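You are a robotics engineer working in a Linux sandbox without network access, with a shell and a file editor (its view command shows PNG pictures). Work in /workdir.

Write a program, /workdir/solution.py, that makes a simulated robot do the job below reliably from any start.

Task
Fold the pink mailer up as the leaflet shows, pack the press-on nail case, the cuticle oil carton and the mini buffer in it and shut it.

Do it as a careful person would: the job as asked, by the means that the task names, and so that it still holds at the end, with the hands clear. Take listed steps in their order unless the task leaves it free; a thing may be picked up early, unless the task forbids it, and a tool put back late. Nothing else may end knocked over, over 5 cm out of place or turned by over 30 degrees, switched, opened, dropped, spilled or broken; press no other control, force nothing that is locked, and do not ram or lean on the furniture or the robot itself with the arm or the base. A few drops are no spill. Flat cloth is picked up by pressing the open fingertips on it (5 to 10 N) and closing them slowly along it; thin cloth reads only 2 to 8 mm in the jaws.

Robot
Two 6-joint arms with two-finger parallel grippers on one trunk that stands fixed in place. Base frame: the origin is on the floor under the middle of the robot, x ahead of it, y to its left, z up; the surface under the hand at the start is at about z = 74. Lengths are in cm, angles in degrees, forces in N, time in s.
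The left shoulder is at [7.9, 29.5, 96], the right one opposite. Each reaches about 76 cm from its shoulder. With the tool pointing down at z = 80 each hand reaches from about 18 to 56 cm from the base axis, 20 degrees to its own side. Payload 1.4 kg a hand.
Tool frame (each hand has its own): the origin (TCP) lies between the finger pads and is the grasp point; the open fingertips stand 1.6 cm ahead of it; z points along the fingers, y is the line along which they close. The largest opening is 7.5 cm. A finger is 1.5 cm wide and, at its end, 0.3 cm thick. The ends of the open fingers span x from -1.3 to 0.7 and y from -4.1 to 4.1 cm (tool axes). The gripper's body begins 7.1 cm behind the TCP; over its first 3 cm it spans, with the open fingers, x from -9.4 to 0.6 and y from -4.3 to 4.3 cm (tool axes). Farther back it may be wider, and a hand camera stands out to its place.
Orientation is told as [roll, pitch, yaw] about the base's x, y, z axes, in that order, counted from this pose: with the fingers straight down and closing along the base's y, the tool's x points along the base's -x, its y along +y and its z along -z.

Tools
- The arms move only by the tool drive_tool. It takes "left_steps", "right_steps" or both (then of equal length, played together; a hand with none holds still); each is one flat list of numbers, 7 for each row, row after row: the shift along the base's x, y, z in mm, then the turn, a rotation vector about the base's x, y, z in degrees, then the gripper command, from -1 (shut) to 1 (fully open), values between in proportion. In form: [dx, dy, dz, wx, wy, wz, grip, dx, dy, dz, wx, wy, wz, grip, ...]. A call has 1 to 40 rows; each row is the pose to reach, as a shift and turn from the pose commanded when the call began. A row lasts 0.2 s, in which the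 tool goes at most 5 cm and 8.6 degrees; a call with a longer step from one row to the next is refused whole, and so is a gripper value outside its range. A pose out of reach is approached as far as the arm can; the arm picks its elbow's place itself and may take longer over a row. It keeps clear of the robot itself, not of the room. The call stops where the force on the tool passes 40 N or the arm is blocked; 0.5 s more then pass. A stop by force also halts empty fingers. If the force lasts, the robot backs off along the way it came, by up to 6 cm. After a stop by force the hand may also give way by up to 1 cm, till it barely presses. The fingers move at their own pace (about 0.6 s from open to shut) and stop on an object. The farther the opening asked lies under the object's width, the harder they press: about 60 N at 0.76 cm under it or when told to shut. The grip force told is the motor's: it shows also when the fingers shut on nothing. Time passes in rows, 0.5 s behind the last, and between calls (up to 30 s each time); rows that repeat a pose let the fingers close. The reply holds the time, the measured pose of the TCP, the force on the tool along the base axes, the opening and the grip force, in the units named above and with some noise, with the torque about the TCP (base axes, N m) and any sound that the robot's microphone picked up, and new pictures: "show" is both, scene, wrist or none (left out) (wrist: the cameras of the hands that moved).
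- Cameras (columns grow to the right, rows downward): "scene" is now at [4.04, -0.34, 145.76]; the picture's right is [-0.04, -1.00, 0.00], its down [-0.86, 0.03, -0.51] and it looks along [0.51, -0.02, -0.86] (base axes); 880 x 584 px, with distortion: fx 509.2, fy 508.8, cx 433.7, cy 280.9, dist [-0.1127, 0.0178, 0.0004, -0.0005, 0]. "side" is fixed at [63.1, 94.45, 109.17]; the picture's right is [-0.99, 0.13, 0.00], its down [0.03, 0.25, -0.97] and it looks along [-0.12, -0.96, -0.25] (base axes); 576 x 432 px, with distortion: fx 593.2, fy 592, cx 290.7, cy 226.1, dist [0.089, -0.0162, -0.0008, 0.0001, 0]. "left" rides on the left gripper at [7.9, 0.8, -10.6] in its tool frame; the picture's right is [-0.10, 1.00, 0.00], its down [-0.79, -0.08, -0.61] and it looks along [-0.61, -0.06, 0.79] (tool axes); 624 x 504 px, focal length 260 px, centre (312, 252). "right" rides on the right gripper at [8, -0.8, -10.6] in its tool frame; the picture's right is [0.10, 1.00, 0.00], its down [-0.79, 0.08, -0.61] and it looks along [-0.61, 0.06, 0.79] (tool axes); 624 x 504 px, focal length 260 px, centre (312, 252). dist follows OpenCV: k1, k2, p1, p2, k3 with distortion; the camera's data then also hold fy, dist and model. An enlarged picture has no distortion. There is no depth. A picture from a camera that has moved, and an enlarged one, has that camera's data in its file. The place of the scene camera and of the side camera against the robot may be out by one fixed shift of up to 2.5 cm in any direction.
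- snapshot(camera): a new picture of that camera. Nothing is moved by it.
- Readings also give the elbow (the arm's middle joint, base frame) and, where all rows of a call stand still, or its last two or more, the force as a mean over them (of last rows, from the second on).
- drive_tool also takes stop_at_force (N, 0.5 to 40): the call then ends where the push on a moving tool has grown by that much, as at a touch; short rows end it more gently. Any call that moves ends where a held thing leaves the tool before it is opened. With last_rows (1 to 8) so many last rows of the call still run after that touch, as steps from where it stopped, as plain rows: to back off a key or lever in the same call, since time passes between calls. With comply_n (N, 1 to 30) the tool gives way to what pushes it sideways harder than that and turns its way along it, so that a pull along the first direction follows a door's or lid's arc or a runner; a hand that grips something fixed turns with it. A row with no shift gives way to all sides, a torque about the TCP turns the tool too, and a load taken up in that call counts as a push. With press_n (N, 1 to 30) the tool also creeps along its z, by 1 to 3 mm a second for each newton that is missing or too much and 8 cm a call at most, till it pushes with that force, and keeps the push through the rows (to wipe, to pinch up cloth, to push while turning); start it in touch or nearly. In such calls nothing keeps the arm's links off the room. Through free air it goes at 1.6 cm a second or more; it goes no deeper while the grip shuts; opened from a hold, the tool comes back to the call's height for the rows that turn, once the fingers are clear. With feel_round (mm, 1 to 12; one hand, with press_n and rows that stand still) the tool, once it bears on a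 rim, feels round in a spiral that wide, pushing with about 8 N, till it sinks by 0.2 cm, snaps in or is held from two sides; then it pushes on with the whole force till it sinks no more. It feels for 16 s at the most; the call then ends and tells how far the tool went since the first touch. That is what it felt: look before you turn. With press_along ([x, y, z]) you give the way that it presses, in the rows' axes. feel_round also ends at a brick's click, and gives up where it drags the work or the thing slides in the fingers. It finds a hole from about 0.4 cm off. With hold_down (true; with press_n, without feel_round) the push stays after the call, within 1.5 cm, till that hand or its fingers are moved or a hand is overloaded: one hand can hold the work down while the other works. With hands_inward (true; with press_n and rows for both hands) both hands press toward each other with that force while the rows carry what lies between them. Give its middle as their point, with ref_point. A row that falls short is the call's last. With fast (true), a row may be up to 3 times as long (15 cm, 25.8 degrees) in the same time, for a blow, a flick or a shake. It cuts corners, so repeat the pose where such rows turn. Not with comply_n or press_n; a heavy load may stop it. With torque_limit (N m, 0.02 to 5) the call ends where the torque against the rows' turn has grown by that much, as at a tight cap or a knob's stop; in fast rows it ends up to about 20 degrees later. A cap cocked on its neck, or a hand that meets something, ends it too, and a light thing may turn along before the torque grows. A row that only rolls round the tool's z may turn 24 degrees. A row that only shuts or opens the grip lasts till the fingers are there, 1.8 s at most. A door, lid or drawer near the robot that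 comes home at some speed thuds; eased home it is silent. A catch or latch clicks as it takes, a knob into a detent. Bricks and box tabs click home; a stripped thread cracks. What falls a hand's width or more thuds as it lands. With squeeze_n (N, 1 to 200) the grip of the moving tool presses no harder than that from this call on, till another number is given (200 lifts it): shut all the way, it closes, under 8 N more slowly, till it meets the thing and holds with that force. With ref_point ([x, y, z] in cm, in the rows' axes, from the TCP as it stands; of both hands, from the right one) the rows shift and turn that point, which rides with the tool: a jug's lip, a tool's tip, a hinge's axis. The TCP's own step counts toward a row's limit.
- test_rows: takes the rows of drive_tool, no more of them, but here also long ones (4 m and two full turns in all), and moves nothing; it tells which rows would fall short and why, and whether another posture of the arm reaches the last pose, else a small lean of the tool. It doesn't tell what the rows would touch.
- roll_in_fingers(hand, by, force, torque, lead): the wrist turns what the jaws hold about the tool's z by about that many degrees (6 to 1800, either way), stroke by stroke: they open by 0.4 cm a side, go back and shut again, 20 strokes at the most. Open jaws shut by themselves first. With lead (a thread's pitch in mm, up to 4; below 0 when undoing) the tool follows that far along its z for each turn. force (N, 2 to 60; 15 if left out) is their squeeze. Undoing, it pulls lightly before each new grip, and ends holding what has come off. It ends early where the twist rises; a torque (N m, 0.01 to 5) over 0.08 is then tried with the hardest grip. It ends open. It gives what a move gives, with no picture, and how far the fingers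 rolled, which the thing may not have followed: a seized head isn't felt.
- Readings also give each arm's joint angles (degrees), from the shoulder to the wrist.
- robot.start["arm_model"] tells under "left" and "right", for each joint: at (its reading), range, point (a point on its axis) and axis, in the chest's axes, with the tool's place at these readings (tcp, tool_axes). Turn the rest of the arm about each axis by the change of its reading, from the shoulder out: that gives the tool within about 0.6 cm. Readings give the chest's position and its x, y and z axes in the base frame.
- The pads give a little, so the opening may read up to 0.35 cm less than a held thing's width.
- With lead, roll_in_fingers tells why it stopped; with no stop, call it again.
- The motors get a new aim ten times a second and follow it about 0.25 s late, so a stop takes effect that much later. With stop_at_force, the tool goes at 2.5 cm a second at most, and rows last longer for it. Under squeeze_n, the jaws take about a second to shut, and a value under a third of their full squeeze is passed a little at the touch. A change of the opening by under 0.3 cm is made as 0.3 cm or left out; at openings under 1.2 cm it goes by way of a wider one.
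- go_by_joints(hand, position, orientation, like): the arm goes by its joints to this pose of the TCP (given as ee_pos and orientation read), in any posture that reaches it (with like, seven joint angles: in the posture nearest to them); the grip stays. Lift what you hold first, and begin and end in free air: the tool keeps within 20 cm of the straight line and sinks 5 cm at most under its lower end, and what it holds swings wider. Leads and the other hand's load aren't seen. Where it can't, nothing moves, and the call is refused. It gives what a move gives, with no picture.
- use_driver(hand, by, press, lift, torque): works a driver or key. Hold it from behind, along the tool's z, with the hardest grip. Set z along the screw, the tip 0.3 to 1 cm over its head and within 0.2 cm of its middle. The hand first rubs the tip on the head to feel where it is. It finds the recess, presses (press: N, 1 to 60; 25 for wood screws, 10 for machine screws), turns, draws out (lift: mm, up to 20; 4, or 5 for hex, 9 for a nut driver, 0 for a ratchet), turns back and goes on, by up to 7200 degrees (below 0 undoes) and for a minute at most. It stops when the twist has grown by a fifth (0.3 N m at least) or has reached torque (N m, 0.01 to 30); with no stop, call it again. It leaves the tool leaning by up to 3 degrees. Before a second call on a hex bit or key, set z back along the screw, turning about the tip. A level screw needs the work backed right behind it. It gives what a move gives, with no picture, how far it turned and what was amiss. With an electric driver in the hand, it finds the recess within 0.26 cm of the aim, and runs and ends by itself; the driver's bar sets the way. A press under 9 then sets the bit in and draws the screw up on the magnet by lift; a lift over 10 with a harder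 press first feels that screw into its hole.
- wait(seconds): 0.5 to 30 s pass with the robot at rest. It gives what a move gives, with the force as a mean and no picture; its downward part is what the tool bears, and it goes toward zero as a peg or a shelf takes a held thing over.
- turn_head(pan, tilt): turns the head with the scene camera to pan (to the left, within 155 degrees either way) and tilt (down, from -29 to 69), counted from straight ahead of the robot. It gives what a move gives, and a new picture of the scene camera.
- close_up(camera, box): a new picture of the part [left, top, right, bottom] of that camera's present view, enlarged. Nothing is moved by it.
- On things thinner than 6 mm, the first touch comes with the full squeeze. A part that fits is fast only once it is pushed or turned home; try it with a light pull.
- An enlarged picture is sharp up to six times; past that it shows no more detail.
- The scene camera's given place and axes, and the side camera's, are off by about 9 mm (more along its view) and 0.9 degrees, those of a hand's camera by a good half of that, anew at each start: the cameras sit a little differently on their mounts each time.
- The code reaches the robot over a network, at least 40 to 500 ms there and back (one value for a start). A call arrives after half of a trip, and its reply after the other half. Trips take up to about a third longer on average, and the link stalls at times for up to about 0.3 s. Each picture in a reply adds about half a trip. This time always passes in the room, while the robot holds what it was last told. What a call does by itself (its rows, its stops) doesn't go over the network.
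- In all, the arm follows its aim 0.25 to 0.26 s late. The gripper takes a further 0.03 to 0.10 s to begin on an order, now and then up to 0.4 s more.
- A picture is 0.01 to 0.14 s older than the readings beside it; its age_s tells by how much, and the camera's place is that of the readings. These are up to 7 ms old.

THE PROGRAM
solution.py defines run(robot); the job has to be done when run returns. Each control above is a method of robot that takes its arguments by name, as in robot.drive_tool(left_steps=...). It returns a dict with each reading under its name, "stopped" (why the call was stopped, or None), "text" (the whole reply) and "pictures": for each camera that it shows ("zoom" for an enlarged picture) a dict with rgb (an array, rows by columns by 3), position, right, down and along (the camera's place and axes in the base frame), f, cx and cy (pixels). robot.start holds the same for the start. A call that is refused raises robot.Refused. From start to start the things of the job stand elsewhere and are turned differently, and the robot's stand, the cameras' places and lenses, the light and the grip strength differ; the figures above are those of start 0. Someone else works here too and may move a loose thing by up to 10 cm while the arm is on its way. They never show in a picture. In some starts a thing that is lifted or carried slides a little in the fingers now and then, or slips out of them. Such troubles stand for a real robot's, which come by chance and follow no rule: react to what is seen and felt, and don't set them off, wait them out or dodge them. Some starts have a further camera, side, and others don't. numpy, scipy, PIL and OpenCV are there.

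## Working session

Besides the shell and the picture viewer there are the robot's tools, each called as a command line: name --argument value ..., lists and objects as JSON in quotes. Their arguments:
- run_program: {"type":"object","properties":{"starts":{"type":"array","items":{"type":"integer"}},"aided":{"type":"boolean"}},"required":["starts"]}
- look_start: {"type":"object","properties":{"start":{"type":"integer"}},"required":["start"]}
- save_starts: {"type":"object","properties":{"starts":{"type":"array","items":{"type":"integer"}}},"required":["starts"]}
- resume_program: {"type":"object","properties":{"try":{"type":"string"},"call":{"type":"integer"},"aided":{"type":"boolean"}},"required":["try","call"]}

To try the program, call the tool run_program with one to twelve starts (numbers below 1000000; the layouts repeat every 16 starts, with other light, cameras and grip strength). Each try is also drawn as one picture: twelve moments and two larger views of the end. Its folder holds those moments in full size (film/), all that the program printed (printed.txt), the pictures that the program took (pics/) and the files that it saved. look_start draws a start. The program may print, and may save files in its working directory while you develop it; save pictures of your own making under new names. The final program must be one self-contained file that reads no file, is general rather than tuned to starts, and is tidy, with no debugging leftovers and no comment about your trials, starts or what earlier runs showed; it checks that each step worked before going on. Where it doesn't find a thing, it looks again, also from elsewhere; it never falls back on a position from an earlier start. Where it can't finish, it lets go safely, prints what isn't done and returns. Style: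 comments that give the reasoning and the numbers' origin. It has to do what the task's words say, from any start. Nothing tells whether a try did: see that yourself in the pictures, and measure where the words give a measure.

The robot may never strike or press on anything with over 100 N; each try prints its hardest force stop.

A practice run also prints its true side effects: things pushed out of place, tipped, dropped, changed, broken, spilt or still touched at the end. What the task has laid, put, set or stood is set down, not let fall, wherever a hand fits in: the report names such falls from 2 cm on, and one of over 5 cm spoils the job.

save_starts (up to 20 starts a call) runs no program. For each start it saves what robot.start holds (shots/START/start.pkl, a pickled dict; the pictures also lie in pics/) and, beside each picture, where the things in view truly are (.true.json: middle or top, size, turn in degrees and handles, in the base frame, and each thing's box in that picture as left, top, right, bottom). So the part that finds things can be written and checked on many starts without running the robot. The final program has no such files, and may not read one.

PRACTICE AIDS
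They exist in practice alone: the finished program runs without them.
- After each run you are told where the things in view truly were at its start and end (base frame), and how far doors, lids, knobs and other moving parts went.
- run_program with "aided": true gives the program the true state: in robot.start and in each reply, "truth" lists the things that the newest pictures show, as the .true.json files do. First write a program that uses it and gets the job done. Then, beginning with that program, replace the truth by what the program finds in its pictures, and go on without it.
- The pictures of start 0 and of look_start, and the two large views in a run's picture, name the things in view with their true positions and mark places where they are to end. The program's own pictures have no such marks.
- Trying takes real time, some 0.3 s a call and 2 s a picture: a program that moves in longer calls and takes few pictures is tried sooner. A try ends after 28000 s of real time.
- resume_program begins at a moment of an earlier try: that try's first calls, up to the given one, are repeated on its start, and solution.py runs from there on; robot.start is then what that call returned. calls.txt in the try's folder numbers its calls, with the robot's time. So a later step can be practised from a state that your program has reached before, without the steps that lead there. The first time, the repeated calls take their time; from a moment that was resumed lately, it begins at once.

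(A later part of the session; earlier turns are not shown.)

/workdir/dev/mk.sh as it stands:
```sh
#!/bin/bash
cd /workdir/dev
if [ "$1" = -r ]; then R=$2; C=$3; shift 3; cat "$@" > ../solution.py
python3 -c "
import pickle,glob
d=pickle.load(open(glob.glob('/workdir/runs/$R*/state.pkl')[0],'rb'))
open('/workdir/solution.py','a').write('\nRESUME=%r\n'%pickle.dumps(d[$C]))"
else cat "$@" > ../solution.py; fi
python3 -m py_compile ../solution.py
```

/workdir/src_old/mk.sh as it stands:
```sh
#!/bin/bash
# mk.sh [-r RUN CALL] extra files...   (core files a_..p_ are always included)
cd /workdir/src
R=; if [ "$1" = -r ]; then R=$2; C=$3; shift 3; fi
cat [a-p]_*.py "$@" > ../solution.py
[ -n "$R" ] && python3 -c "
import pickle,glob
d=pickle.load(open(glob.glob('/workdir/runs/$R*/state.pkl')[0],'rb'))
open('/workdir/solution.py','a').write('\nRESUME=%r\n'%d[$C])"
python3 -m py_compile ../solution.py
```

View /workdir/v/m.png

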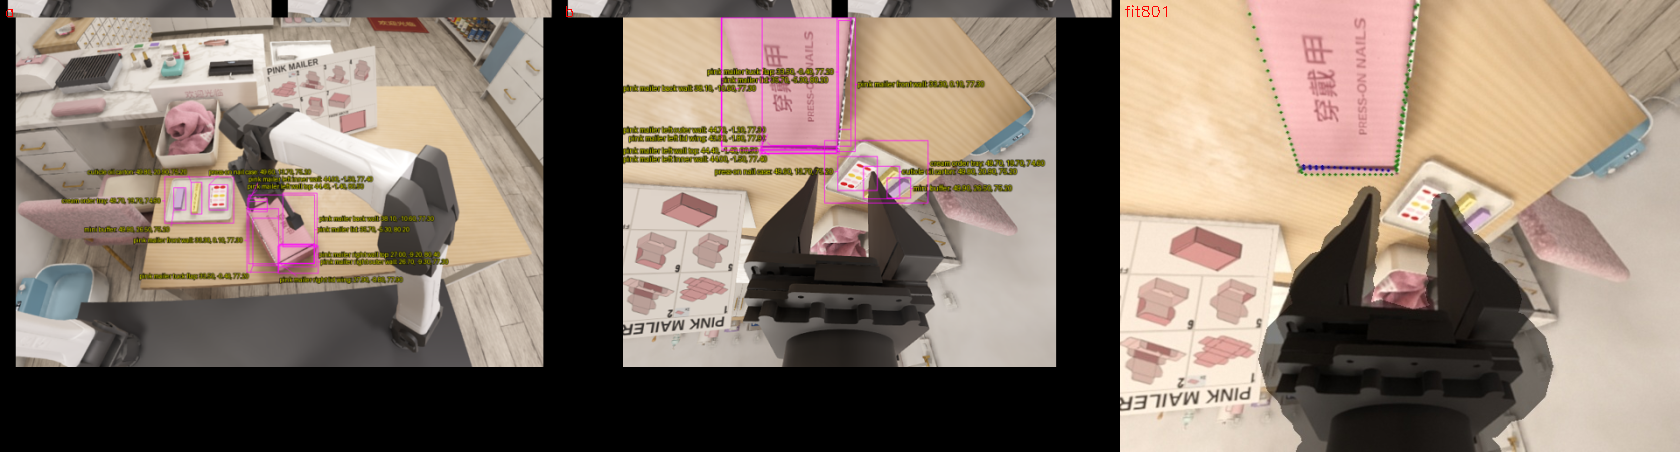

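```bash
cd /workdir/src; wc -l *.py; cat mk.sh; cat j_fold.py
```

```text
   106 a_geo.py
   121 b_arm.py
   193 c_rig.py
   142 d_model.py
    52 dry.py
   233 e_see.py
    27 ev.py
   157 f_find.py
    17 fmap.py
   197 g_plan.py
   439 h_ways.py
   280 i_bench.py
   237 j_fold.py
   180 k_pack.py
   191 l_job.py
    63 lib.py
     4 sub.py
     6 sv.py
     5 t.py
    41 t2.py
    14 t3.py
    11 trm.py
    17 x1.py
    13 x2.py
   138 z_debug.py
  2884 total
#!/bin/bash
# mk.sh            final program;   mk.sh [-r RUN CALL] -d 'python settings' [extra files]   debug build
cd /workdir/src
R=; if [ "$1" = -r ]; then R=$2; C=$3; shift 3; fi
cat [a-p]_*.py > ../solution.py
if [ "$1" = -d ]; then cat z_debug.py >> ../solution.py; echo "$2" >> ../solution.py; shift 2; [ -n "$1" ] && cat "$@" >> ../solution.py; fi
[ -n "$R" ] && python3 -c "
import pickle,glob
d=pickle.load(open(glob.glob('/workdir/runs/$R/state.pkl')[0],'rb'))
open('/workdir/solution.py','a').write('\nRESUME=%r\n'%d[$C])"
python3 -m py_compile ../solution.py
# ---------------------------------------------------------------- folding

class Folder(Bench):
    """Bending the creases. Each method ends by measuring what it has bent."""

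    def bent(self, state, *names):
        """Expect the creases to spring back from the angles that they have in a state."""
        rests = {name: np.sign(state.angle[name]) * springs_back_to(abs(state.angle[name])) for name in names}
        self.mailer = self.mailer.but(**{name: max(rest, self.mailer.angle[name], key=abs) for name, rest in rests.items()})

    def flip(self, name, holds, force):
        plan = self.prepare([flip_up(name, force)], holds)
        rig, hand, out = self.rig, plan.hand, self.mailer.crease(name)[1]
        self.look(hand)
        rig.move(hand, plan.steps(self.mailer)[1:2])
        self.look(hand)
        steps = plan.steps(self.mailer)
        rig.settle(hand, steps[1], tries=1)
        rig.go(OTHER[hand], push=-20 * UP + brace(steps))
        with suppress(OutOfReach):
            rig.move(hand, steps[2:], stride=0.35)
        rig.move(hand, [Step(steps[-1].p + 4 * out), Step(steps[0].p + out + 2 * UP)])
        rig.go(OTHER[hand], push=-20 * UP)
        self.bent(steps[-2].mailer, name)
        self.measure(hand, **{name: 10})

    def beside_edge(self, plan):
        """Stand a finger on the table, or at the height of a raised edge, just outside that edge."""
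        steps = plan.steps(self.mailer)
        self.rig.move(plan.hand, [steps[0], Step(steps[1].p + 0.8 * UP)])
        self.rig.move(plan.hand, steps[1:2], stride=0.35)
        if steps[1].push.any():
            self.feel(plan.hand, TABLE, 0.6)
            self.rig.move(plan.hand, [Step(steps[1].p + 0.1 * UP)])
        return steps

    def slip_under(self, hand, steps):
        """A leaning finger that is pushed along the table digs in, so it goes a little above it."""
        self.rig.move(hand, [Step(steps[1].p + 0.7 * UP), Step(steps[2].p + 0.7 * UP), steps[2]], stride=0.7)
        self.rig.settle(hand, steps[2])

    def get_under(self, ways, holds):
        """One hand rocks the mailer back, the other puts a finger under a flat panel, and the first holds the base."""
        rig, plan = self.rig, self.plan(ways, holds)
        hand, other, start = plan.hand, plan.hold.hand, plan.steps(self.mailer)[2]
        rock = alone(self.space, self.mailer, rock_back(), other, body(hand, start.p, start.R, WIDE)[:2], plan.hold.steps(self.mailer)[0].R)
        self.let_go()
        self.park(hand)
        self.approach(rock)
        self.look(other, back=5, lid=8)
        self.approach(plan)
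        self.look(hand)
        steps, rocking = self.beside_edge(plan), rock.steps(self.mailer)
        rig.move(other, rocking[:1])
        rig.move(other, rocking[1:], stride=0.5)
        rig.settle(other, rocking[-1])
        self.slip_under(hand, steps)
        rig.move(other, rocking[1::-1], stride=0.7)
        self.hold(plan.hold, look=False)
        return plan, steps

    def sweep(self, ways, name, holds):
        if self.mailer.angle[name] > 5:
            plan = self.prepare(ways, holds)
            self.look(plan.hand, **{name: 5})
            steps = self.beside_edge(plan)
        else:
            plan, steps = self.get_under(ways, holds)
        rig, hand = self.rig, plan.hand
        rig.go(OTHER[hand], push=-17 * UP + brace(steps))
        rig.move(hand, steps[2:3], stride=0.35, rest=2)
        reached = rig.follow(hand, steps[2:], finger=self.mailer.crease(name)[1])
        self.bent(reached, name)
        # Back the way it came, until the panel has stopped following.
        back = [Step(step.p, step.R) for step in steps[-2:1:-1] if self.mailer.angle[name] - 30 < step.mailer.angle[name] <= reached.angle[name]]
        rig.move(hand, back)
        rig.go(hand, self.hands[hand].aim[0] + 3 * self.mailer.across(name)[0] + 2 * UP)
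        rig.go(OTHER[hand], push=-17 * UP)
        # Near its end the front wall presses its ears backward against the side flaps.
        ears = dict.fromkeys(sorted(carried_by(name) - {name}), 11)
        self.mailer = self.mailer.but(**dict.fromkeys(ears, -15))
        self.measure(hand, **{name: 26}, **ears)

    def back_wall(self):
        plan = self.prepare(Z_FOLDS, [BY_BACK])
        rig, hand = self.rig, plan.hand
        self.look(hand, wingR=6)
        steps = self.grip(plan, 'wingR')
        rig.go(OTHER[hand], push=-21 * UP + brace(steps))
        reached = rig.follow(hand, steps, pace=1.6, most=6)
        self.bent(reached, 'back', 'lid')
        (Q, t), (held, at) = self.mailer.frame('wingR'), steps[-1].mailer.frame('wingR')
        p, R = t + Q @ held.T @ (steps[-1].p - at), Q @ held.T @ steps[-1].R
        back = [step._replace(push=ZERO) for step in steps[::-1] if self.mailer.angle['back'] < step.mailer.angle['back'] < reached.angle['back']]
        rig.move(hand, back + [Step(p, R)], stride=1.5)
        rig.go(hand, jaws=3.5)
        rig.go(hand, p - 6 * R[:, 2])
        rig.go(OTHER[hand], push=-17 * UP)

    def swing(self, name, holds):
        plan = self.prepare([swing_in(name)], holds)
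        rig, hand, wall = self.rig, plan.hand, PANELS[name][0]
        self.look(hand, **{name: 6, wall: 6})
        steps = plan.steps(self.mailer)
        rig.move(hand, steps[:2], stride=1.5)
        reached = rig.follow(hand, steps[1:], pace=1.8, most=2.5)
        self.bent(reached, name)
        back = [Step(step.p, step.R) for step in steps[-2:0:-1] if self.mailer.angle[name] - 35 < step.mailer.angle[name] <= reached.angle[name]]
        rig.move(hand, back, stride=1.5)
        p, R = self.hands[hand].aim
        rig.go(hand, p - 6 * R[:, 2], stride=1.5)
        self.measure(hand, **{name: 24})

    def tilt_for(self, plan, side):
        """The holding hand tilts the mailer by 8 degrees, so that the other can put its finger under the side flap."""
        (p, R), Q, pivot = self.hands[plan.hold.hand].aim, rot(-SIGN[side] * self.mailer.v, 8), self.mailer.at(-SIGN[side] * 9.82, 0)
        self.rig.go(plan.hold.hand, pivot + Q @ (p - pivot), Q @ R, push=-5 * UP, stride=1)
        self.slip_under(plan.hand, plan.steps(self.mailer))
        self.rig.go(plan.hold.hand, p, R, push=-10 * UP, stride=0.7)

    def side_wall(self, side, holds):
        plan = self.prepare([roll_over(side)], holds)
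        rig, hand, (outer, _, inner) = self.rig, self.hands[plan.hand], wall_creases(side)
        ears, inward, by_ear = ('fear' + side, 'bear' + side), -SIGN[side] * self.mailer.u, plan.hold.way is AT_EAR
        # An ear that is left outside could not be put right once the tabs are in.
        self.measure(hand.name, **dict.fromkeys(ears, 20))
        if min(self.mailer.angle[ear] for ear in ears) < 60:
            raise Failed('an ear is not turned in')
        steps = plan.steps(self.mailer)
        rig.move(hand.name, steps[:2], stride=1.2)
        if self.mailer.angle[outer] < 10:
            self.tilt_for(plan, side)
        half = max(len(steps) - 5, 2)
        if half > 2:
            if by_ear and self.mailer.angle[ears[1]] < 95:
                # The flap would jam under an ear that stands out over it, unless that ear's end is lifted.
                self.lean_back(77)
            self.mailer = self.mailer.but(**{name: angle for name, angle in rig.follow(hand.name, steps[2:half + 1], 2, finger=inward).angle.items()
                                             if name in wall_creases(side)})
            if by_ear:
                self.lean_back(89)
            # The wrist has turned far, and its error with it.
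            self.measure(hand.name, **{outer: 24, inner: 24})
            if self.mailer.angle[outer] < 60:
                raise Failed('the outer wall did not rise')
        rig.follow(hand.name, steps[half:-1], 2, 3, inward)
        rig.move(hand.name, steps[-1:], stride=0.4)
        rig.settle(hand.name, steps[-1])
        rig.go(hand.name, jaws=0, rest=3)
        if hand.opening > 2 * CARD:
            self.mailer = self.mailer.but(**dict.fromkeys(wall_creases(side), 90))
        # Under the full squeeze the inner wall can't slide down into its slots.
        rig.go(hand.name, *hand.pose, squeeze_n=10, rest=2)
        rig.go(hand.name, push=-14 * UP, stride=1)
        p, R = hand.pose
        rig.go(hand.name, p, R, stride=1)
        rig.go(hand.name, jaws=2.8, squeeze_n=200, rest=2)
        rig.go(hand.name, p - 7 * R[:, 2])

    def press_tabs(self, side, force):
        plan = self.prepare([press_top(side, force)], [])
        self.look(plan.hand)
        steps = plan.steps(self.mailer)
        self.rig.move(plan.hand, steps[1:2])
        self.rig.settle(plan.hand, steps[1], within=0.12)
        self.touch_down(plan.hand, Step(), steps[2]._replace(p=self.hands[plan.hand].aim[0] - UP))
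        self.rig.move(plan.hand, steps[1::-1])

    def twist(self, way, name, rest):
        """Bend a flap of the lid by pinching it and turning the wrist."""
        plan = self.prepare([way], [AT_FRONT])
        rig, hand = self.rig, plan.hand
        self.look(hand, **{'lid': 8, name: 8})
        steps = self.grip(plan, name)
        self.mailer = self.mailer.but(**{name: rest})
        for step in steps[1:]:
            rig.move(hand, [step], stride=1.2)
        rig.go(hand, jaws=4.5, rest=2)
        rig.go(hand, steps[-1].p - 6 * steps[-1].R[:, 2])
        self.measure(hand, **{'lid': 8, 'wingR': 8, 'wingL': 8, name: 15})

    def hem(self, way, name, holds):
        """Lay a flap over and pinch it on the lid."""
        plan = self.prepare([way], holds)
        rig, hand = self.rig, plan.hand
        self.look(hand, **{'lid': 6, name: 6})
        steps = plan.steps(self.mailer)
        rig.move(hand, steps[:2])
        rig.settle(hand, steps[1])
        rig.follow(hand, steps[1:5], pace=1.5, most=3)
        rig.go(hand, jaws=0, rest=3)
        if self.hands[hand].opening < CARD:
            raise Failed('the flap did not lie down')
        return plan, steps

    def refold_wing(self, name):
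        plan, steps = self.hem(refold(name), name, [AT_FRONT])
        self.mailer = steps[-1].mailer
        self.rig.move(plan.hand, steps[-2:-1], stride=0.8, rest=2)
        self.rig.move(plan.hand, steps[-1:])
        self.measure(plan.hand, **{'lid': 8, name: 10})

    def take_lid(self, holds):
        """Pinch the lid by its fold with the tuck flap. Gives the hand, and the steps that shut the lid from that grip."""
        plan, steps = self.hem(tuck_in(), 'tuck', holds)
        hand, self.mailer = self.hands[plan.hand], steps[5].mailer
        # The pinched lid holds the mailer now, and needs the room where the other hand is.
        self.let_go()
        self.park(OTHER[hand.name])
        self.measure(hand.name, lid=6)
        p, R = hand.pose
        depth = (self.mailer.crease('tuck')[0] - p - TIP * R[:, 2]) @ self.mailer.across('lid')[0]
        if depth < 2:
            raise Failed('the jaws did not get far enough over the fold')
        return hand, list(tuck_in(depth).steps(self.mailer, plan.way.turn[plan.i], plan.way.spot[plan.i]))[6:]

    def shut(self, holds, force):
        rig, (hand, steps) = self.rig, self.take_lid(holds)
        rig.move(hand.name, steps[:5], stride=1.2)
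        self.mailer = self.mailer.but(lid=10)
        if hand.pose[0][2] > steps[4].p[2] + 1.2:
            raise Jammed('a wing has caught on its side wall')
        for step in steps[5:]:
            rig.move(hand.name, [step], stride=0.8)
        self.mailer = self.mailer.but(lid=45)
        if hand.pose[0][2] > steps[-1].p[2] + 1.8:
            raise Failed('the lid did not go down')
        # The flap only catches behind the front wall under a firm push.
        clicks = rig.clicks
        for push in (15, 21, force):
            if rig.clicks == clicks:
                rig.go(hand.name, push=-push * UP, stride=0.8)
        self.mailer = self.mailer.but(lid=90, tuck=90)
        p, R = hand.pose
        rig.move(hand.name, [Step(p, R), Step(p + 11 * UP)], stride=0.7)
```

```bash
cd /workdir/src; cat h_ways.py
```

```text
# ---------------------------------------------------------------- ways to handle card

SWEEP_JAWS = 3.5
ROCK = 16
HEM = 3.3  # how far the fingertips reach over a fold of the lid
EAR_BEND, FRONT_BEND = 170, 156  # as far as they go: then they spring back to about upright
SLANTS = (0, -15, 15, -30, 30, -45, 45)
GRIP_OF_TABLE = 0.65  # friction of card on the table, from the force while dragging
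# Places on the free edges for a finger, clear of the thumb notch and of the tabs.
EDGE = {'front': [(u, -12.2) for u in (-4, 4)],
        **{'inner' + side: [(s * 22.85, 0)] for side, s in SIGN.items()},
        **{'wing' + side: [(s * 14, 19)] for side, s in SIGN.items()}}


def press_on(spots, force=22, path=(), tray=None, jaws=0):
    """Fingertips stand on the mailer's base or in the tray, to hold it or to drag it along a path. Open, they can turn it too."""
    def steps(mailer, turn, spot):
        def pose(thing):
            R = thing.R @ turn
            return thing.centre + spot @ thing.R[:, :2].T + (TRAY_FLOOR if tray else CARD) * UP - R[..., 2] * TIP + corner_drop(R), R
        p, R = pose(tray or mailer)
        yield Step(p + (6 if tray else 4) * UP, R, jaws, ZERO, mailer)
        yield Step(p + UP, R, jaws, ZERO, mailer)
        yield Step(p, R, jaws, -force * UP, mailer)
        for before, state in zip(path, path[1:]):
            drag = GRIP_OF_TABLE * unit(pose(state)[0] - pose(before)[0])
            yield Step(*pose(state), jaws, force * (drag - UP), mailer if tray else state)
    R, lean = leaning((0, 15, 30, 45) if tray else (0, 11, 22, 32), 12 if jaws else 8)
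    level = np.abs(R[:, 2, 1]) * jaws < 0.1
    return Way(steps, (R[level], 0.7 * (lean[level] / 32) ** 2), spots, ('table', TRAY) if tray else ('table',))


def rock_back():
    """Shut fingertips press on the raised lid. The mailer rocks about its back crease, and what lay flat leaves the table."""
    def steps(mailer, turn, spot):
        R, rocked = mailer.R @ turn, mailer.but(base=ROCK)
        offset = corner_drop(R) - R[..., 2] * TIP
        yield Step(mailer.on('lid', spot, CARD / 2) + offset + 3 * UP, R, 0, ZERO, mailer)
        yield Step(mailer.on('lid', spot, CARD / 2) + offset, R, 0, ZERO, mailer)
        yield Step(rocked.on('lid', spot, CARD / 2) + offset, R, 0, ZERO, rocked)
    R, lean = leaning((0, 11, 22, 32))
    return Way(steps, (R, lean / 100), [(0, 19), (0, 16.5)], ('lid',))


def flip_up(name, force):
    """The outer finger's pad slides against a flat edge, bears hard on it, and carries it up by friction."""
    def steps(mailer, turn, spot):
        R, out = mailer.R @ turn, mailer.crease(name)[1]
        offset = corner_drop(R) - fingertip(R, WIDE, out) - CARD / 2 * UP
        p = mailer.on(name, spot) * (1, 1, 0) + (TABLE + CARD / 2) * UP + offset
        yield Step(p + out + 4 * UP, R, WIDE, ZERO, mailer)
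        yield Step(p + out + 0.8 * UP, R, WIDE, ZERO, mailer)
        yield Step(p + out, R, WIDE, -5 * UP, mailer)
        yield Step(p, R, WIDE, -5 * UP - force * out, mailer)
        for angle, share in ((16, 1), (30, 1), (45, 0.8), (60, 0.4)):
            state = mailer.but(**{name: angle})
            yield Step(state.on(name, spot) + offset, R, WIDE, -share * force * out, state)
    # The least lean that keeps the inner finger off the card: the edge slips sooner with more.
    return Way(steps, turns(PANELS[name][2], (6.5,), (0, -12, 12, -24, 24, -34, 34), (0, 180)), EDGE[name], ('table', name))


def bearing(mailer, name, spot, R, depth, jaws):
    """Where the TCP is when the outer finger bears on a panel's outer face, so far in from its free edge.

    While the panel is flatter than the finger, it is the edge that lies on the finger.
    """
    edge, out = mailer.on(name, spot, -CARD / 2), mailer.crease(name)[1]
    along, face = mailer.across(name)
    finger = -R[..., 2]
    return edge - depth * np.where(dot(finger, face)[..., None] > 0, finger, along) - fingertip(R, jaws, out)


def sweep_over(name, bend, length, rest, cost=0.0):
    """The outer finger goes under a raised panel, leaning, and comes upright as it pushes the panel round its level crease.

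    Upright, it keeps its height however the load makes the soft wrist lag.
    """
    def steps(mailer, turn, spot):
        rest, (crease, out, up) = mailer.angle[name], mailer.crease(name)
        jaws = SWEEP_JAWS if rest > 5 else WIDE
        mailer = mailer if rest > 5 else mailer.but(**{name: 17})
        width = dot(mailer.on(name, spot) - crease, mailer.across(name)[0])[..., None]

        def turned(angle):
            return rot(np.cross(up, out), np.interp(angle, (35, 80), (27, 0))) @ mailer.R @ turn
        R = turned(rest)
        bite = np.clip((mailer.on(name, spot)[..., 2:] - TABLE - 0.3 - corner_drop(R)[..., 2:]) / -R[..., 2:, 2], 0, 1.8)
        p, down = bearing(mailer, name, spot, R, bite, jaws), 4 * (bite < 1.8)
        yield Step(p + 2 * out + 4 * UP, R, jaws, ZERO, mailer)
        yield Step(p + 2 * out, R, jaws, -down * UP, mailer)
        # A low edge stays on the finger by friction, which takes a push toward the crease.
        stick = np.interp(rest, (22, 35), (6, 0))
        yield Step(p + 0.1 * UP, R, jaws, -stick * out * (rest > 5), mailer)
        for angle in [a for a in (25, 45, 65, 85, 110, 132, 152) if mailer.angle[name] + 7 < a < bend - 10] + [bend]:
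            state, depth = mailer.but(**{name: angle}), np.interp(angle, (110, 132), (2, 1.4))
            along, face = state.across(name)
            # The push is that for a soft crease: too much would send the finger up and over the edge.
            push = 0.7 * face * crease_torque(length, angle, rest) / (width - depth * (angle > 80)) - along * np.interp(angle, (35, 80), (stick, 0))
            opening = np.interp(angle, (17, 65), (jaws, SWEEP_JAWS))
            yield Step(bearing(state, name, spot, turned(angle), depth, opening), turned(angle), opening, push, state)
    # Under a low edge there is no room for a slanting fingertip.
    tilts, twists = ((0, -15, 15), (0, 180)) if rest < 20 else ((0, -18, 18, -32, 32), (0, 180, 20, -20, 160, 200))
    return Way(steps, turns(PANELS[name][2], (6, 15, -3), tilts, twists), EDGE[name], ('table', name), cost=cost)


def roll_over(side):
    """The inner finger carries a side flap up and over; the outer one comes down behind the outer wall and backs it."""
    outer, top, inner = wall_creases(side)

    def steps(mailer, turn, spot):
        out, mailer, rest = mailer.crease(outer)[1], mailer.but(back=90), (mailer.angle[outer], mailer.angle[top] + mailer.angle[inner])
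        # Angles of the outer wall and of the two creases of its top together, as equally stiff creases share a push.
        stages = np.clip([(6, 10), (25, 25), (45, 42), (68, 58), (84, 75), (88, 100), (90, 125), (90, 150)], np.minimum(rest, (90, 125)), None)
        for k, (wall, fold) in enumerate(np.unique(stages, axis=0)):
            state, slope = mailer.but(**{outer: wall, top: fold / 2, inner: fold / 2, 'fear' + side: 90, 'bear' + side: 90}), wall + fold
            R = rot(np.cross(UP, out), np.interp(slope, (50, 125), (34, 0))) @ mailer.R @ turn
            # It ends off the middle, so that the finger's heel is clear of the walls.
            v = np.interp(slope, (16, 160), (0, 2)) * turn[..., 1, :1]
            edge, (along, face) = state.on(inner, spot + v * (0, 1), -CARD / 2), state.across(inner)
            tip = edge - np.where(dot(R[..., 2], face)[..., None] < 0, -(2.0 if k == 0 else 2.8) * R[..., 2] - 0.6 * out, 1.9 * along - 0.15 * out)
            jaws = 0 if slope < 130 else min(WIDE, dot(state.crease(top)[0] - state.on(inner, (SIGN[side] * 21, 0)), out) + np.interp(fold, (100, 150), (3, 0.6)))
            p = tip - fingertip(R, jaws, -out)
            if k == 0:
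                start = p + (2.5 * out if slope < 110 else 1.5 * UP)
                yield Step(start + 4 * UP, R, jaws, ZERO, mailer)
                yield Step(start, R, jaws, ZERO, mailer)
            yield Step(p, R, jaws, face * crease_torque(11, fold / 2) / 4.2 * (fold < 120), state)
        # The tabs only reach their slots when the fingers squeeze close to them.
        state = mailer.but(**{outer: 90, top: 90, inner: 90})
        yield Step(state.on(outer, (SIGN[side] * 11.3, 0) + v * (0, 1), 0.35) - TIP * R[..., 2], R, 2.6, ZERO, state)
    return Way(steps, turns(PANELS[outer][2], (0,), (0, -15, 15, -28, 28), (0, 180)), EDGE[inner], ('table', outer, top, inner, 'fear' + side, 'bear' + side))


def swing_in(name):
    """Shut fingers reach down beside an ear whose wall is raised, and push it right round its crease."""
    wall, radii = PANELS[name][0], BALLS[:FINGER_BALLS, 3]
    (s, _), (_, t) = PANELS[name][2], PANELS[wall][2]

    def against(state, R, spot):
        """The TCP's place when the fingers, which widen upward, touch the ear."""
        p = state.on(name, spot[..., :2]) - TIP * R[..., 2]
        outside, over = state.beside(name, p[..., None, :] + BALLS[:FINGER_BALLS, :3] @ np.swapaxes(R, -1, -2))
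        return p - np.where(outside < radii / 2, over + radii + CARD / 2, 0).max(-1)[..., None] * state.across(name)[1]

    def steps(mailer, turn, spot):
        rest, loose = mailer.angle[name], wall == 'back' and not mailer.stands('L')
        for angle in np.linspace(rest, EAR_BEND, 2 + int((EAR_BEND - rest) / 20)):
            # A wall that nothing holds leans the way that its ear is pushed (angles as measured).
            state = mailer.but(**{name: angle, wall: mailer.angle[wall] + loose * np.interp(angle, (0, 45, 90, 135, 170), (28, 22, 8, 0, -5))})
            # The third number of a spot tells how far the hand rolls along with the ear.
            R = mailer.R @ turn @ spin(spot[..., 2:] * s * t * np.interp(angle, (20, 150), (0, 1)) * UP)
            if angle == rest:
                p = against(mailer, R, spot) - 1.6 * mailer.across(name)[1]
                yield Step(p - 6 * R[..., 2], R, 0, ZERO, mailer)
                yield Step(p, R, 0, ZERO, mailer)
            yield Step(against(state, R, spot), R, 0, 0.8 * crease_torque(5.65, angle, rest) / 3.8 * state.across(name)[1], state)
    R, lean = leaning((0, 14, 28, 42))
    heel = atan2(t * R[:, 1, 0], -s * R[:, 0, 0])
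    keep, spots = np.abs(heel + 25) < 90, [(s * 13.5, t * 8.8, roll) for roll in (0, 45, 90)]
    return Way(steps, (R[keep], (lean / 40 + np.abs(heel + 15) / 120)[keep]), spots, (name, wall), cost=(0, 0.15, 0.4))


def pinch(mailer, name, turn, spot):
    """The pose of a hand whose fingertips reach to a spot of a panel; turn is given in the panel's frame."""
    R = mailer.frame(name)[0] @ turn
    return mailer.on(name, spot, 0.35 * name.startswith('outer')) - TIP * R[..., 2], R


def in_plane(out, slants):
    """Tool axes, in a panel's frame, that come over its edge on one side and close on its faces, and their cost."""
    out = vec(*out, 0)
    slant, side = vec(list(product(slants, (1, -1)))).T
    return spin(np.outer(slant, UP)) @ axes(-out + 0 * side[:, None], np.outer(side, np.cross(UP, out))), np.abs(slant) / 100


def take_wall(name, spots, path=()):
    """An upright wall is pinched from above, to keep it and the mailer in place or to slide them along a path."""
    def steps(mailer, turn, spot):
        # A crease that is bent a little farther springs back, but one that is opened stays open.
        mailer = mailer.but(**{name: np.clip(92, mailer.angle[name], mailer.angle[name] + 8 * (name in HANDLES))})
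        p, R = pinch(mailer, name, turn, spot)
        yield Step(p - 6 * R[..., 2], R, wide, ZERO, mailer)
        yield Step(p, R, wide, ZERO, mailer)
        yield Step(p, R, 0, ZERO, mailer)
        if not path:
            # The hand is too soft sideways to keep anything in place by itself; the table's friction does that.
            yield Step(p, R, 0, -10 * UP, mailer)
        for state in path:
            state = mailer.moved(state.centre, state.yaw)
            yield Step(*pinch(state, name, turn, spot), 0, -2 * UP, state)
    wide = 4.5 if name in HANDLES else 3.5
    layers = [layer + name[-1] for layer in ('top', 'inner', 'fear', 'bear') if name.startswith('outer')]
    return Way(steps, in_plane(PANELS[name][2], SLANTS), spots, layers, name)


def take_ear(side):
    """A back ear is pinched and set upright together with its wall, which also holds the mailer."""
    name = 'bear' + side

    def steps(mailer, turn, spot):
        mailer = mailer.but(**{name: mailer.angle[name] + 4})
        p, R = pinch(mailer, name, turn, spot)
        yield Step(p - 5 * R[..., 2], R, 2.6, ZERO, mailer)
        yield Step(p, R, 2.6, ZERO, mailer)
        for k in (0, 0.5, 1):
            state = mailer.but(back=(1 - k) * mailer.angle['back'] + k * 90)
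            yield Step(*pinch(state, name, turn, spot), 0, -k * np.interp(state.angle[name], (0, 80), (3, 10)) * UP, state)
    return Way(steps, in_plane((0, 1), range(-72, 73, 6)), [(SIGN[side] * u, 8.3) for u in (12.4, 13, 13.6)], ('fear' + side,), name)


def carry(name, out, slants, spots, goals, askew=0):
    """A panel is pinched and taken through goals, each a few angles of the creases that it hangs on."""
    def steps(mailer, turn, spot):
        before, mailer = mailer, mailer.but(**{name: mailer.angle[name] + askew})
        p, R = pinch(mailer, name, turn, spot)
        yield Step(p - 5.5 * R[..., 2], R, 4.5 + abs(askew) / 10, ZERO, before)
        yield Step(p, R, 4.5 + abs(askew) / 10, ZERO, before)
        yield Step(p, R, 0, ZERO, mailer)
        for goal in goals:
            for k in (1 / 3, 1 / 2, 1):
                mailer = mailer.but(**{n: (1 - k) * mailer.angle[n] + k * a for n, a in goal.items()})
                yield Step(*pinch(mailer, name, turn, spot), 0, ZERO, mailer)
    return Way(steps, in_plane(out, slants), spots, pinched=name)


def press_top(side, force):
    """Shut fingertips stand on a finished side wall."""
    def steps(mailer, turn, spot):
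        R = mailer.R @ turn
        p = mailer.on('base', spot, 6.3 + CARD / 2) - R[..., 2] * TIP + corner_drop(R)
        yield Step(p + 3 * UP, R, 0, ZERO, mailer)
        yield Step(p + UP, R, 0, ZERO, mailer)
        yield Step(p, R, 0, -force * UP, mailer)
    return Way(steps, turns((SIGN[side], 0), (0, 15), (0, -15, 15, -30, 30), range(0, 360, 30)), [(SIGN[side] * 9.47, 0)],
               [layer + side for layer in ('outer', 'top', 'inner', 'fear', 'bear', 'wing')])


def astride(state, name, turn, spot, jaws, depth, gap=0.0, steep=0.0, push=(0, 0)):
    """Jaws astride the fold between the lid and one of its flaps, pushing along the lid and onto it.

    The outer fingertip is at a depth past the fold and a gap off the lid, and the fingers are steeper than the lid by an angle.
    """
    _, out, face = state.crease(name)
    Q = rot(np.cross(face, out), steep)
    R, tip = Q @ state.frame('lid')[0] @ turn, state.on('lid', spot, -CARD / 2 - gap) - depth * out
    return Step(tip - fingertip(R, jaws, -Q @ face), R, jaws, push[1] * face - push[0] * out, state)


def lay_over(mailer, name, turn, spot):
    """Open jaws slide over the lid's rim and lay a flap over. Then they squeeze it flat on the lid."""
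    for depth, gap, jaws, angle in ((-4.8, 1.8, 5, 0), (-2.3, 1.8, 5, 0), (1, 1.8, 5, 112), (1.7, 0.4, 3.6, 122), (HEM, 0.2, 3.2, 137)):
        yield astride(mailer.but(**{name: max(angle, mailer.angle[name])}), name, turn, spot, jaws, depth, gap, push=(5 * (depth > 0), 0))
    yield astride(mailer.but(**{name: 172}), name, turn, spot, 0, HEM, -CARD)


def refold(name):
    """A wing is squeezed flat again. It springs up between the fingers, and would wedge in jaws that are not wide open."""
    def steps(mailer, turn, spot):
        yield from lay_over(mailer, name, turn, spot)
        for depth in (2.7, -3.3):
            yield astride(mailer.but(**{name: 96}), name, turn, spot, WIDE, depth, 0.9)
    return Way(steps, in_plane(PANELS[name][2], SLANTS + (-60, 60)), [(PANELS[name][1][0], v) for v in (18, 19.3)], (name, 'lid', 'tuck'))


def tuck_in(depth=HEM):
    """The lid is lowered by its pinched fold. Inside the front wall the jaws let the tuck flap unfold."""
    def steps(mailer, turn, spot):
        def step(lid, tuck, jaws, depth=depth, **more):
            return astride(mailer.but(lid=lid, tuck=tuck), 'tuck', turn, spot, jaws, depth, **more)
        yield from lay_over(mailer, 'tuck', turn, spot)
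        for lid in np.linspace(mailer.angle['lid'], max(mailer.angle['lid'], 38), 6)[1:]:
            yield step(lid, 172, 0, gap=-CARD)
        # The fingertips stick where they are, and the tool halves the angle between lid and flap.
        for lid, half in ((50, 12), (61, 22), (71, 29)):
            yield step(lid, 180 - 2 * half, 2 * depth * sin(half) + 2 * CARD, steep=half, push=(0, 3))
        # Then the front finger climbs over the ridge, and comes down on the lid just behind it.
        for lid, steep, ahead, force in ((71, 50, 0.9, 3), (72, 80, 1.0, 3), (77, 100, 1.0, 3), (89, 105, -1.5, 4), (91, 91, -1.5, 6)):
            yield step(lid, 178 - lid, depth + ahead, steep=steep, push=(0, force))
        yield step(91, 90, 0, 1.5, steep=82, push=(0, 8))
    return Way(steps, in_plane((0, 1), SLANTS), [(u, 23.6) for u in (-2, 0, 2)], ('tuck', 'lid', 'front'), cost=(0.3, 0, 0.3), held_for=6)


def z_fold(bend, wing, lid):
    """The right wing, pinched, carries the lid's crease round the back wall's arc while the lid keeps its slope.

    A pinch slips at about 0.8 N m, so it is as near to that crease as the wing's shape allows.
    """
    def steps(mailer, turn, spot):
        p, R = pinch(mailer, 'wingR', turn, spot)
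        yield Step(p - 5.5 * R[..., 2], R, 3.5, ZERO, mailer)
        yield Step(p, R, 3.5, ZERO, mailer)
        rest, first = mailer.angle['back'], mailer.angle['back'] + mailer.angle['lid']
        for back in np.linspace(rest, bend, 8):
            slope = np.interp(back, (rest, bend), (first, lid))
            state = mailer.but(back=back, lid=slope - back, wingR=np.interp(back, (rest, rest + 30), (mailer.angle['wingR'], wing)))
            force = (crease_torque(19, back, rest) + crease_torque(17.5, max(back - slope, 0))) / 6.3
            yield Step(*pinch(state, 'wingR', turn, spot), 0, force * state.across('back')[1], state)
    return Way(steps, in_plane((1, 0), SLANTS), [(9.9, 15)], ('lid', 'table'), 'wingR', abs(wing - 92) / 60 + abs(lid - 40) / 60)


def pick_and_put(thing, goals=()):
    """Goods are taken by their long sides and set down at one of the goals, each a place and a turn in the mailer."""
    width, wide = thing.size[1], min(WIDE, thing.size[1] + 2.8)

    def steps(mailer, turn, spot):
        def pose(centre, Q, lean, jaws):
            R = Q @ spin(lean[..., None] * vec(1, 0, 0)) @ turn
            return centre + (0.25 + np.abs(R[..., 2:, 1]) * jaws / 2) * UP + corner_drop(R) - TIP * R[..., 2], R
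        p, R = pose(thing.centre, thing.R, spot[..., 0], wide)
        yield Step(p + 7 * UP, R, wide, ZERO, mailer)
        yield Step(p + 2.5 * UP, R, wide, ZERO, mailer)
        yield Step(p, R, wide, ZERO, mailer)
        yield Step(*pose(thing.centre, thing.R, spot[..., 0], width), width, ZERO, mailer)
        if goals:
            p, R = pose(mailer.on('base', spot[..., 2:4], CARD / 2), mailer.R @ spin(spot[..., 4:] * UP), spot[..., 1], width)
            yield Step(p + 7.7 * UP, R, width, ZERO, mailer)
            yield Step(p + 3 * UP, R, width + 0.9, ZERO, mailer)
            yield Step(p, R, width + 0.9, ZERO, mailer)
    # Jaws that lean across the thing still have to meet both its sides: one may be 0.9 cm higher than the other.
    most = atan2(0.9, width)
    spots = vec([(a, b, *goal) for a, b, goal in product((0, -most, most), (0, -16, 16), goals or [()])])
    cost = np.abs(spots[:, 0]) / most * 0.7 + np.abs(spots[:, 1]) / 50
    return Way(steps, turns((0, 1), (0,), (0, -15, 15, -30, 30), (0, 180)), spots, ('table', *SIZES), cost=cost)


def look_in():
    """A hand's camera looks steeply down into the mailer."""
    def steps(mailer, turn, spot):
        R = mailer.R @ turn
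        yield Step(mailer.on('base', spot, 24) + 8 * R[..., 0] * (1, 1, 0) - R @ CAMERA, R, WIDE, ZERO, mailer)
    R, lean = leaning((0, 15, 30))
    aimed = R[:, 2] @ unit(-CAMERA) < -cos(43)
    return Way(steps, (R[aimed], lean[aimed] / 40), [(0, 0)])


HANDLES = {'wingR': [(10.6, 18.5)], 'wingL': [(-10.6, 18.5)], 'front': [(u, -8.6) for u in (-6.5, -4, 4, 6.5)]}
ON_LID = {side: press_on(list(product(s * vec(-5, -1, 3), (10, 15, 19)))) for side, s in SIGN.items()}
BY_BACK = press_on(list(product((0, 2, 4, 6), (-2,))))
BY_FRONT = press_on(list(product((-3, 0, 3), (0, 2.5))), 17)
AT_SIDE = take_wall('outerL', [(-12.6, v) for v in (-2, 0, 2)])
AT_FRONT = take_wall('front', HANDLES['front'])
AT_EAR = take_ear('R')
Z_FOLDS = [z_fold(140, wing, lid) for wing in (94, 80) for lid in (24, 38)]
EASE_WING = {name: carry(name, PANELS[name][2], SLANTS, HANDLES[name], [], -16) for name in ('wingR', 'wingL')}
BEND_TUCK = carry('tuck', (0, 1), SLANTS, [(u, 25.6) for u in (-4, 0, 4)], [{'lid': -85, 'tuck': 140}, {'lid': -55, 'tuck': 78}], 25)


# ---------------------------------------------------------------- where to work

def apart(pose, other):
    """How far poses (x, y, yaw) are from each other; 4 degrees count as a centimetre."""
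    off = vec(pose) - other
    return np.hypot(norm(off[..., :2]), wrap(off[..., 2]) / 4)


def handles(mailer):
    """The panels by which the mailer can be slid and turned."""
    return ['front'] if mailer.angle['front'] > 55 else [name for name in ('wingR', 'wingL') if mailer.angle[name] > 55]


class Slides:
    """The poses within the hands' reach to which the mailer can be slid without touching anything, and the ways there."""

    GRID = np.stack(np.meshgrid(np.arange(22, 56, 1.5), np.arange(-33, 13, 1.5), np.arange(-200, -44, 5), indexing='ij'), -1)
    POSES, NODES = GRID.reshape(-1, 3), np.arange(GRID.size // 3).reshape(GRID.shape[:3])

    def __init__(self, space, mailer):
        self.mailer, self.first = mailer, np.argmin(apart(mailer.pose, self.POSES))
        self.room = self.clearances(space).ravel()
        a = self.NODES[1:-1, 1:-1, 1:-1].ravel()
        a, b = np.repeat(a, 27), (a[:, None] + self.NODES[:3, :3, :3].ravel() - self.NODES[1, 1, 1]).ravel()
        free = np.minimum(self.room[a], self.room[b]) > min(0.3, self.room[self.first] - 0.1)
        a, b = a[free], b[free]
        cost = apart(self.POSES[a], self.POSES[b]) * (1 + 2 * (worry(self.room[a]) + worry(self.room[b])) ** 2)
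        self.before = csgraph.dijkstra(csr_matrix((cost, (a, b)), (len(self.room),) * 2), False, self.first, True)[1]

    def clearances(self, space):
        """Flat card passes under the robot's chest, and raised card over the tray. The base may jut over the table's edge."""
        table, X = space.table, self.mailer.local(self.mailer.rims())
        ground, things = table.map.points(), [thing for thing in space.things.values() if self.mailer.gap('base', thing.centre) > 1]
        maps = np.stack([np.min([table.free] + [thing.gap(ground) for thing in things], 0),
                         np.minimum(table.free, ground[..., 0] - CHEST[1][0]), table.inside + 4.5])
        kinds = [X[X[:, 2] < 4], X[X[:, 2] > 3], self.mailer.local(self.mailer.outline('base'))]
        places = np.pad(self.GRID[:, :, :1, :2], ((0, 0), (0, 0), (0, 0), (0, 1)))
        return np.stack([np.min([table.map.read(image, places + points @ rot(UP, yaw).T).min(-1) for image, points in zip(maps, kinds) if len(points)], 0)
                         for yaw in self.GRID[0, 0, :, 2]], -1)

    def state(self, pose):
        return self.mailer.moved(pose, pose[2])

    def stands(self, home):
        nodes = self.NODES[::2, ::2, ::2].ravel()
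        poses = self.POSES[nodes[(self.before[nodes] >= 0) & (self.room[nodes] > 1)]]
        return map(self.state, poses[np.argsort(apart(home, poses))[:90]])

    def path(self, goal):
        nodes = [np.argmin(apart(goal.pose, self.POSES) + 99 * (self.before < 0))]
        while self.before[nodes[0]] >= 0:
            nodes.insert(0, self.before[nodes[0]])
        poses = self.POSES[nodes]
        poses[1:-1] = (poses[:-2] + 2 * poses[1:-1] + poses[2:]) / 4
        return [self.mailer, *map(self.state, poses[:0:-2][::-1])]


def best_stand(space, mailer, home, works, inertia=0.5):
    """A score and a pose near home with room for all works, or else for the first ones.

    A work is the angles that it starts from, its ways and its holds.
    """
    def score(state, bonus, floor):
        bonus, room = bonus - 0.035 * apart(home, state.pose), enough
        for k, (angles, ways, holds) in enumerate(hardest_first):
            if room + bonus > floor:
                plan = choose(space, state.but(**angles), ways, holds)
                room = min(room, plan.room if plan else -2)
                if room + bonus <= floor:
                    hardest_first.insert(0, hardest_first.pop(k))
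        return room + bonus - 5 * (room < 0.2)
    hardest_first, enough = list(works), 1.3
    best = score(mailer, inertia, -np.inf), mailer
    for state in Slides(space, mailer).stands(home) if best[0] < enough else ():
        best = max(best, (score(state, 0, best[0]), state), key=lambda pair: pair[0])
    return best if best[0] > -2 or len(works) == 1 else best_stand(space, mailer, home, works[:(len(works) + 1) // 2], inertia)


def plan_slide(space, mailer, goal):
    """The grip that slides the mailer to a goal, or as far toward it as one grip reaches. A handle is better than friction."""
    path = Slides(space, mailer).path(goal)
    force, jaws = (19, WIDE) if abs(wrap(goal.yaw - mailer.yaw)) > 5 else (12, 0)
    for by_handle, share in product((True, False), (1, 0.75, 0.5, 0.3)):
        part = path[:1 + int(np.ceil(share * (len(path) - 1)))]
        ways = ([take_wall(name, HANDLES[name], part) for name in handles(mailer)] if by_handle
                else [press_on(list(product((-5, 0, 5), (-3, 3, 9)[:2 + (mailer.angle['back'] < 7)])), force, part, jaws=jaws)])
        plan = choose(space, mailer, ways, [])
        if plan and plan.room > 0.4:
            return plan
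    raise Failed('no hand can slide the mailer to where there is room')
```

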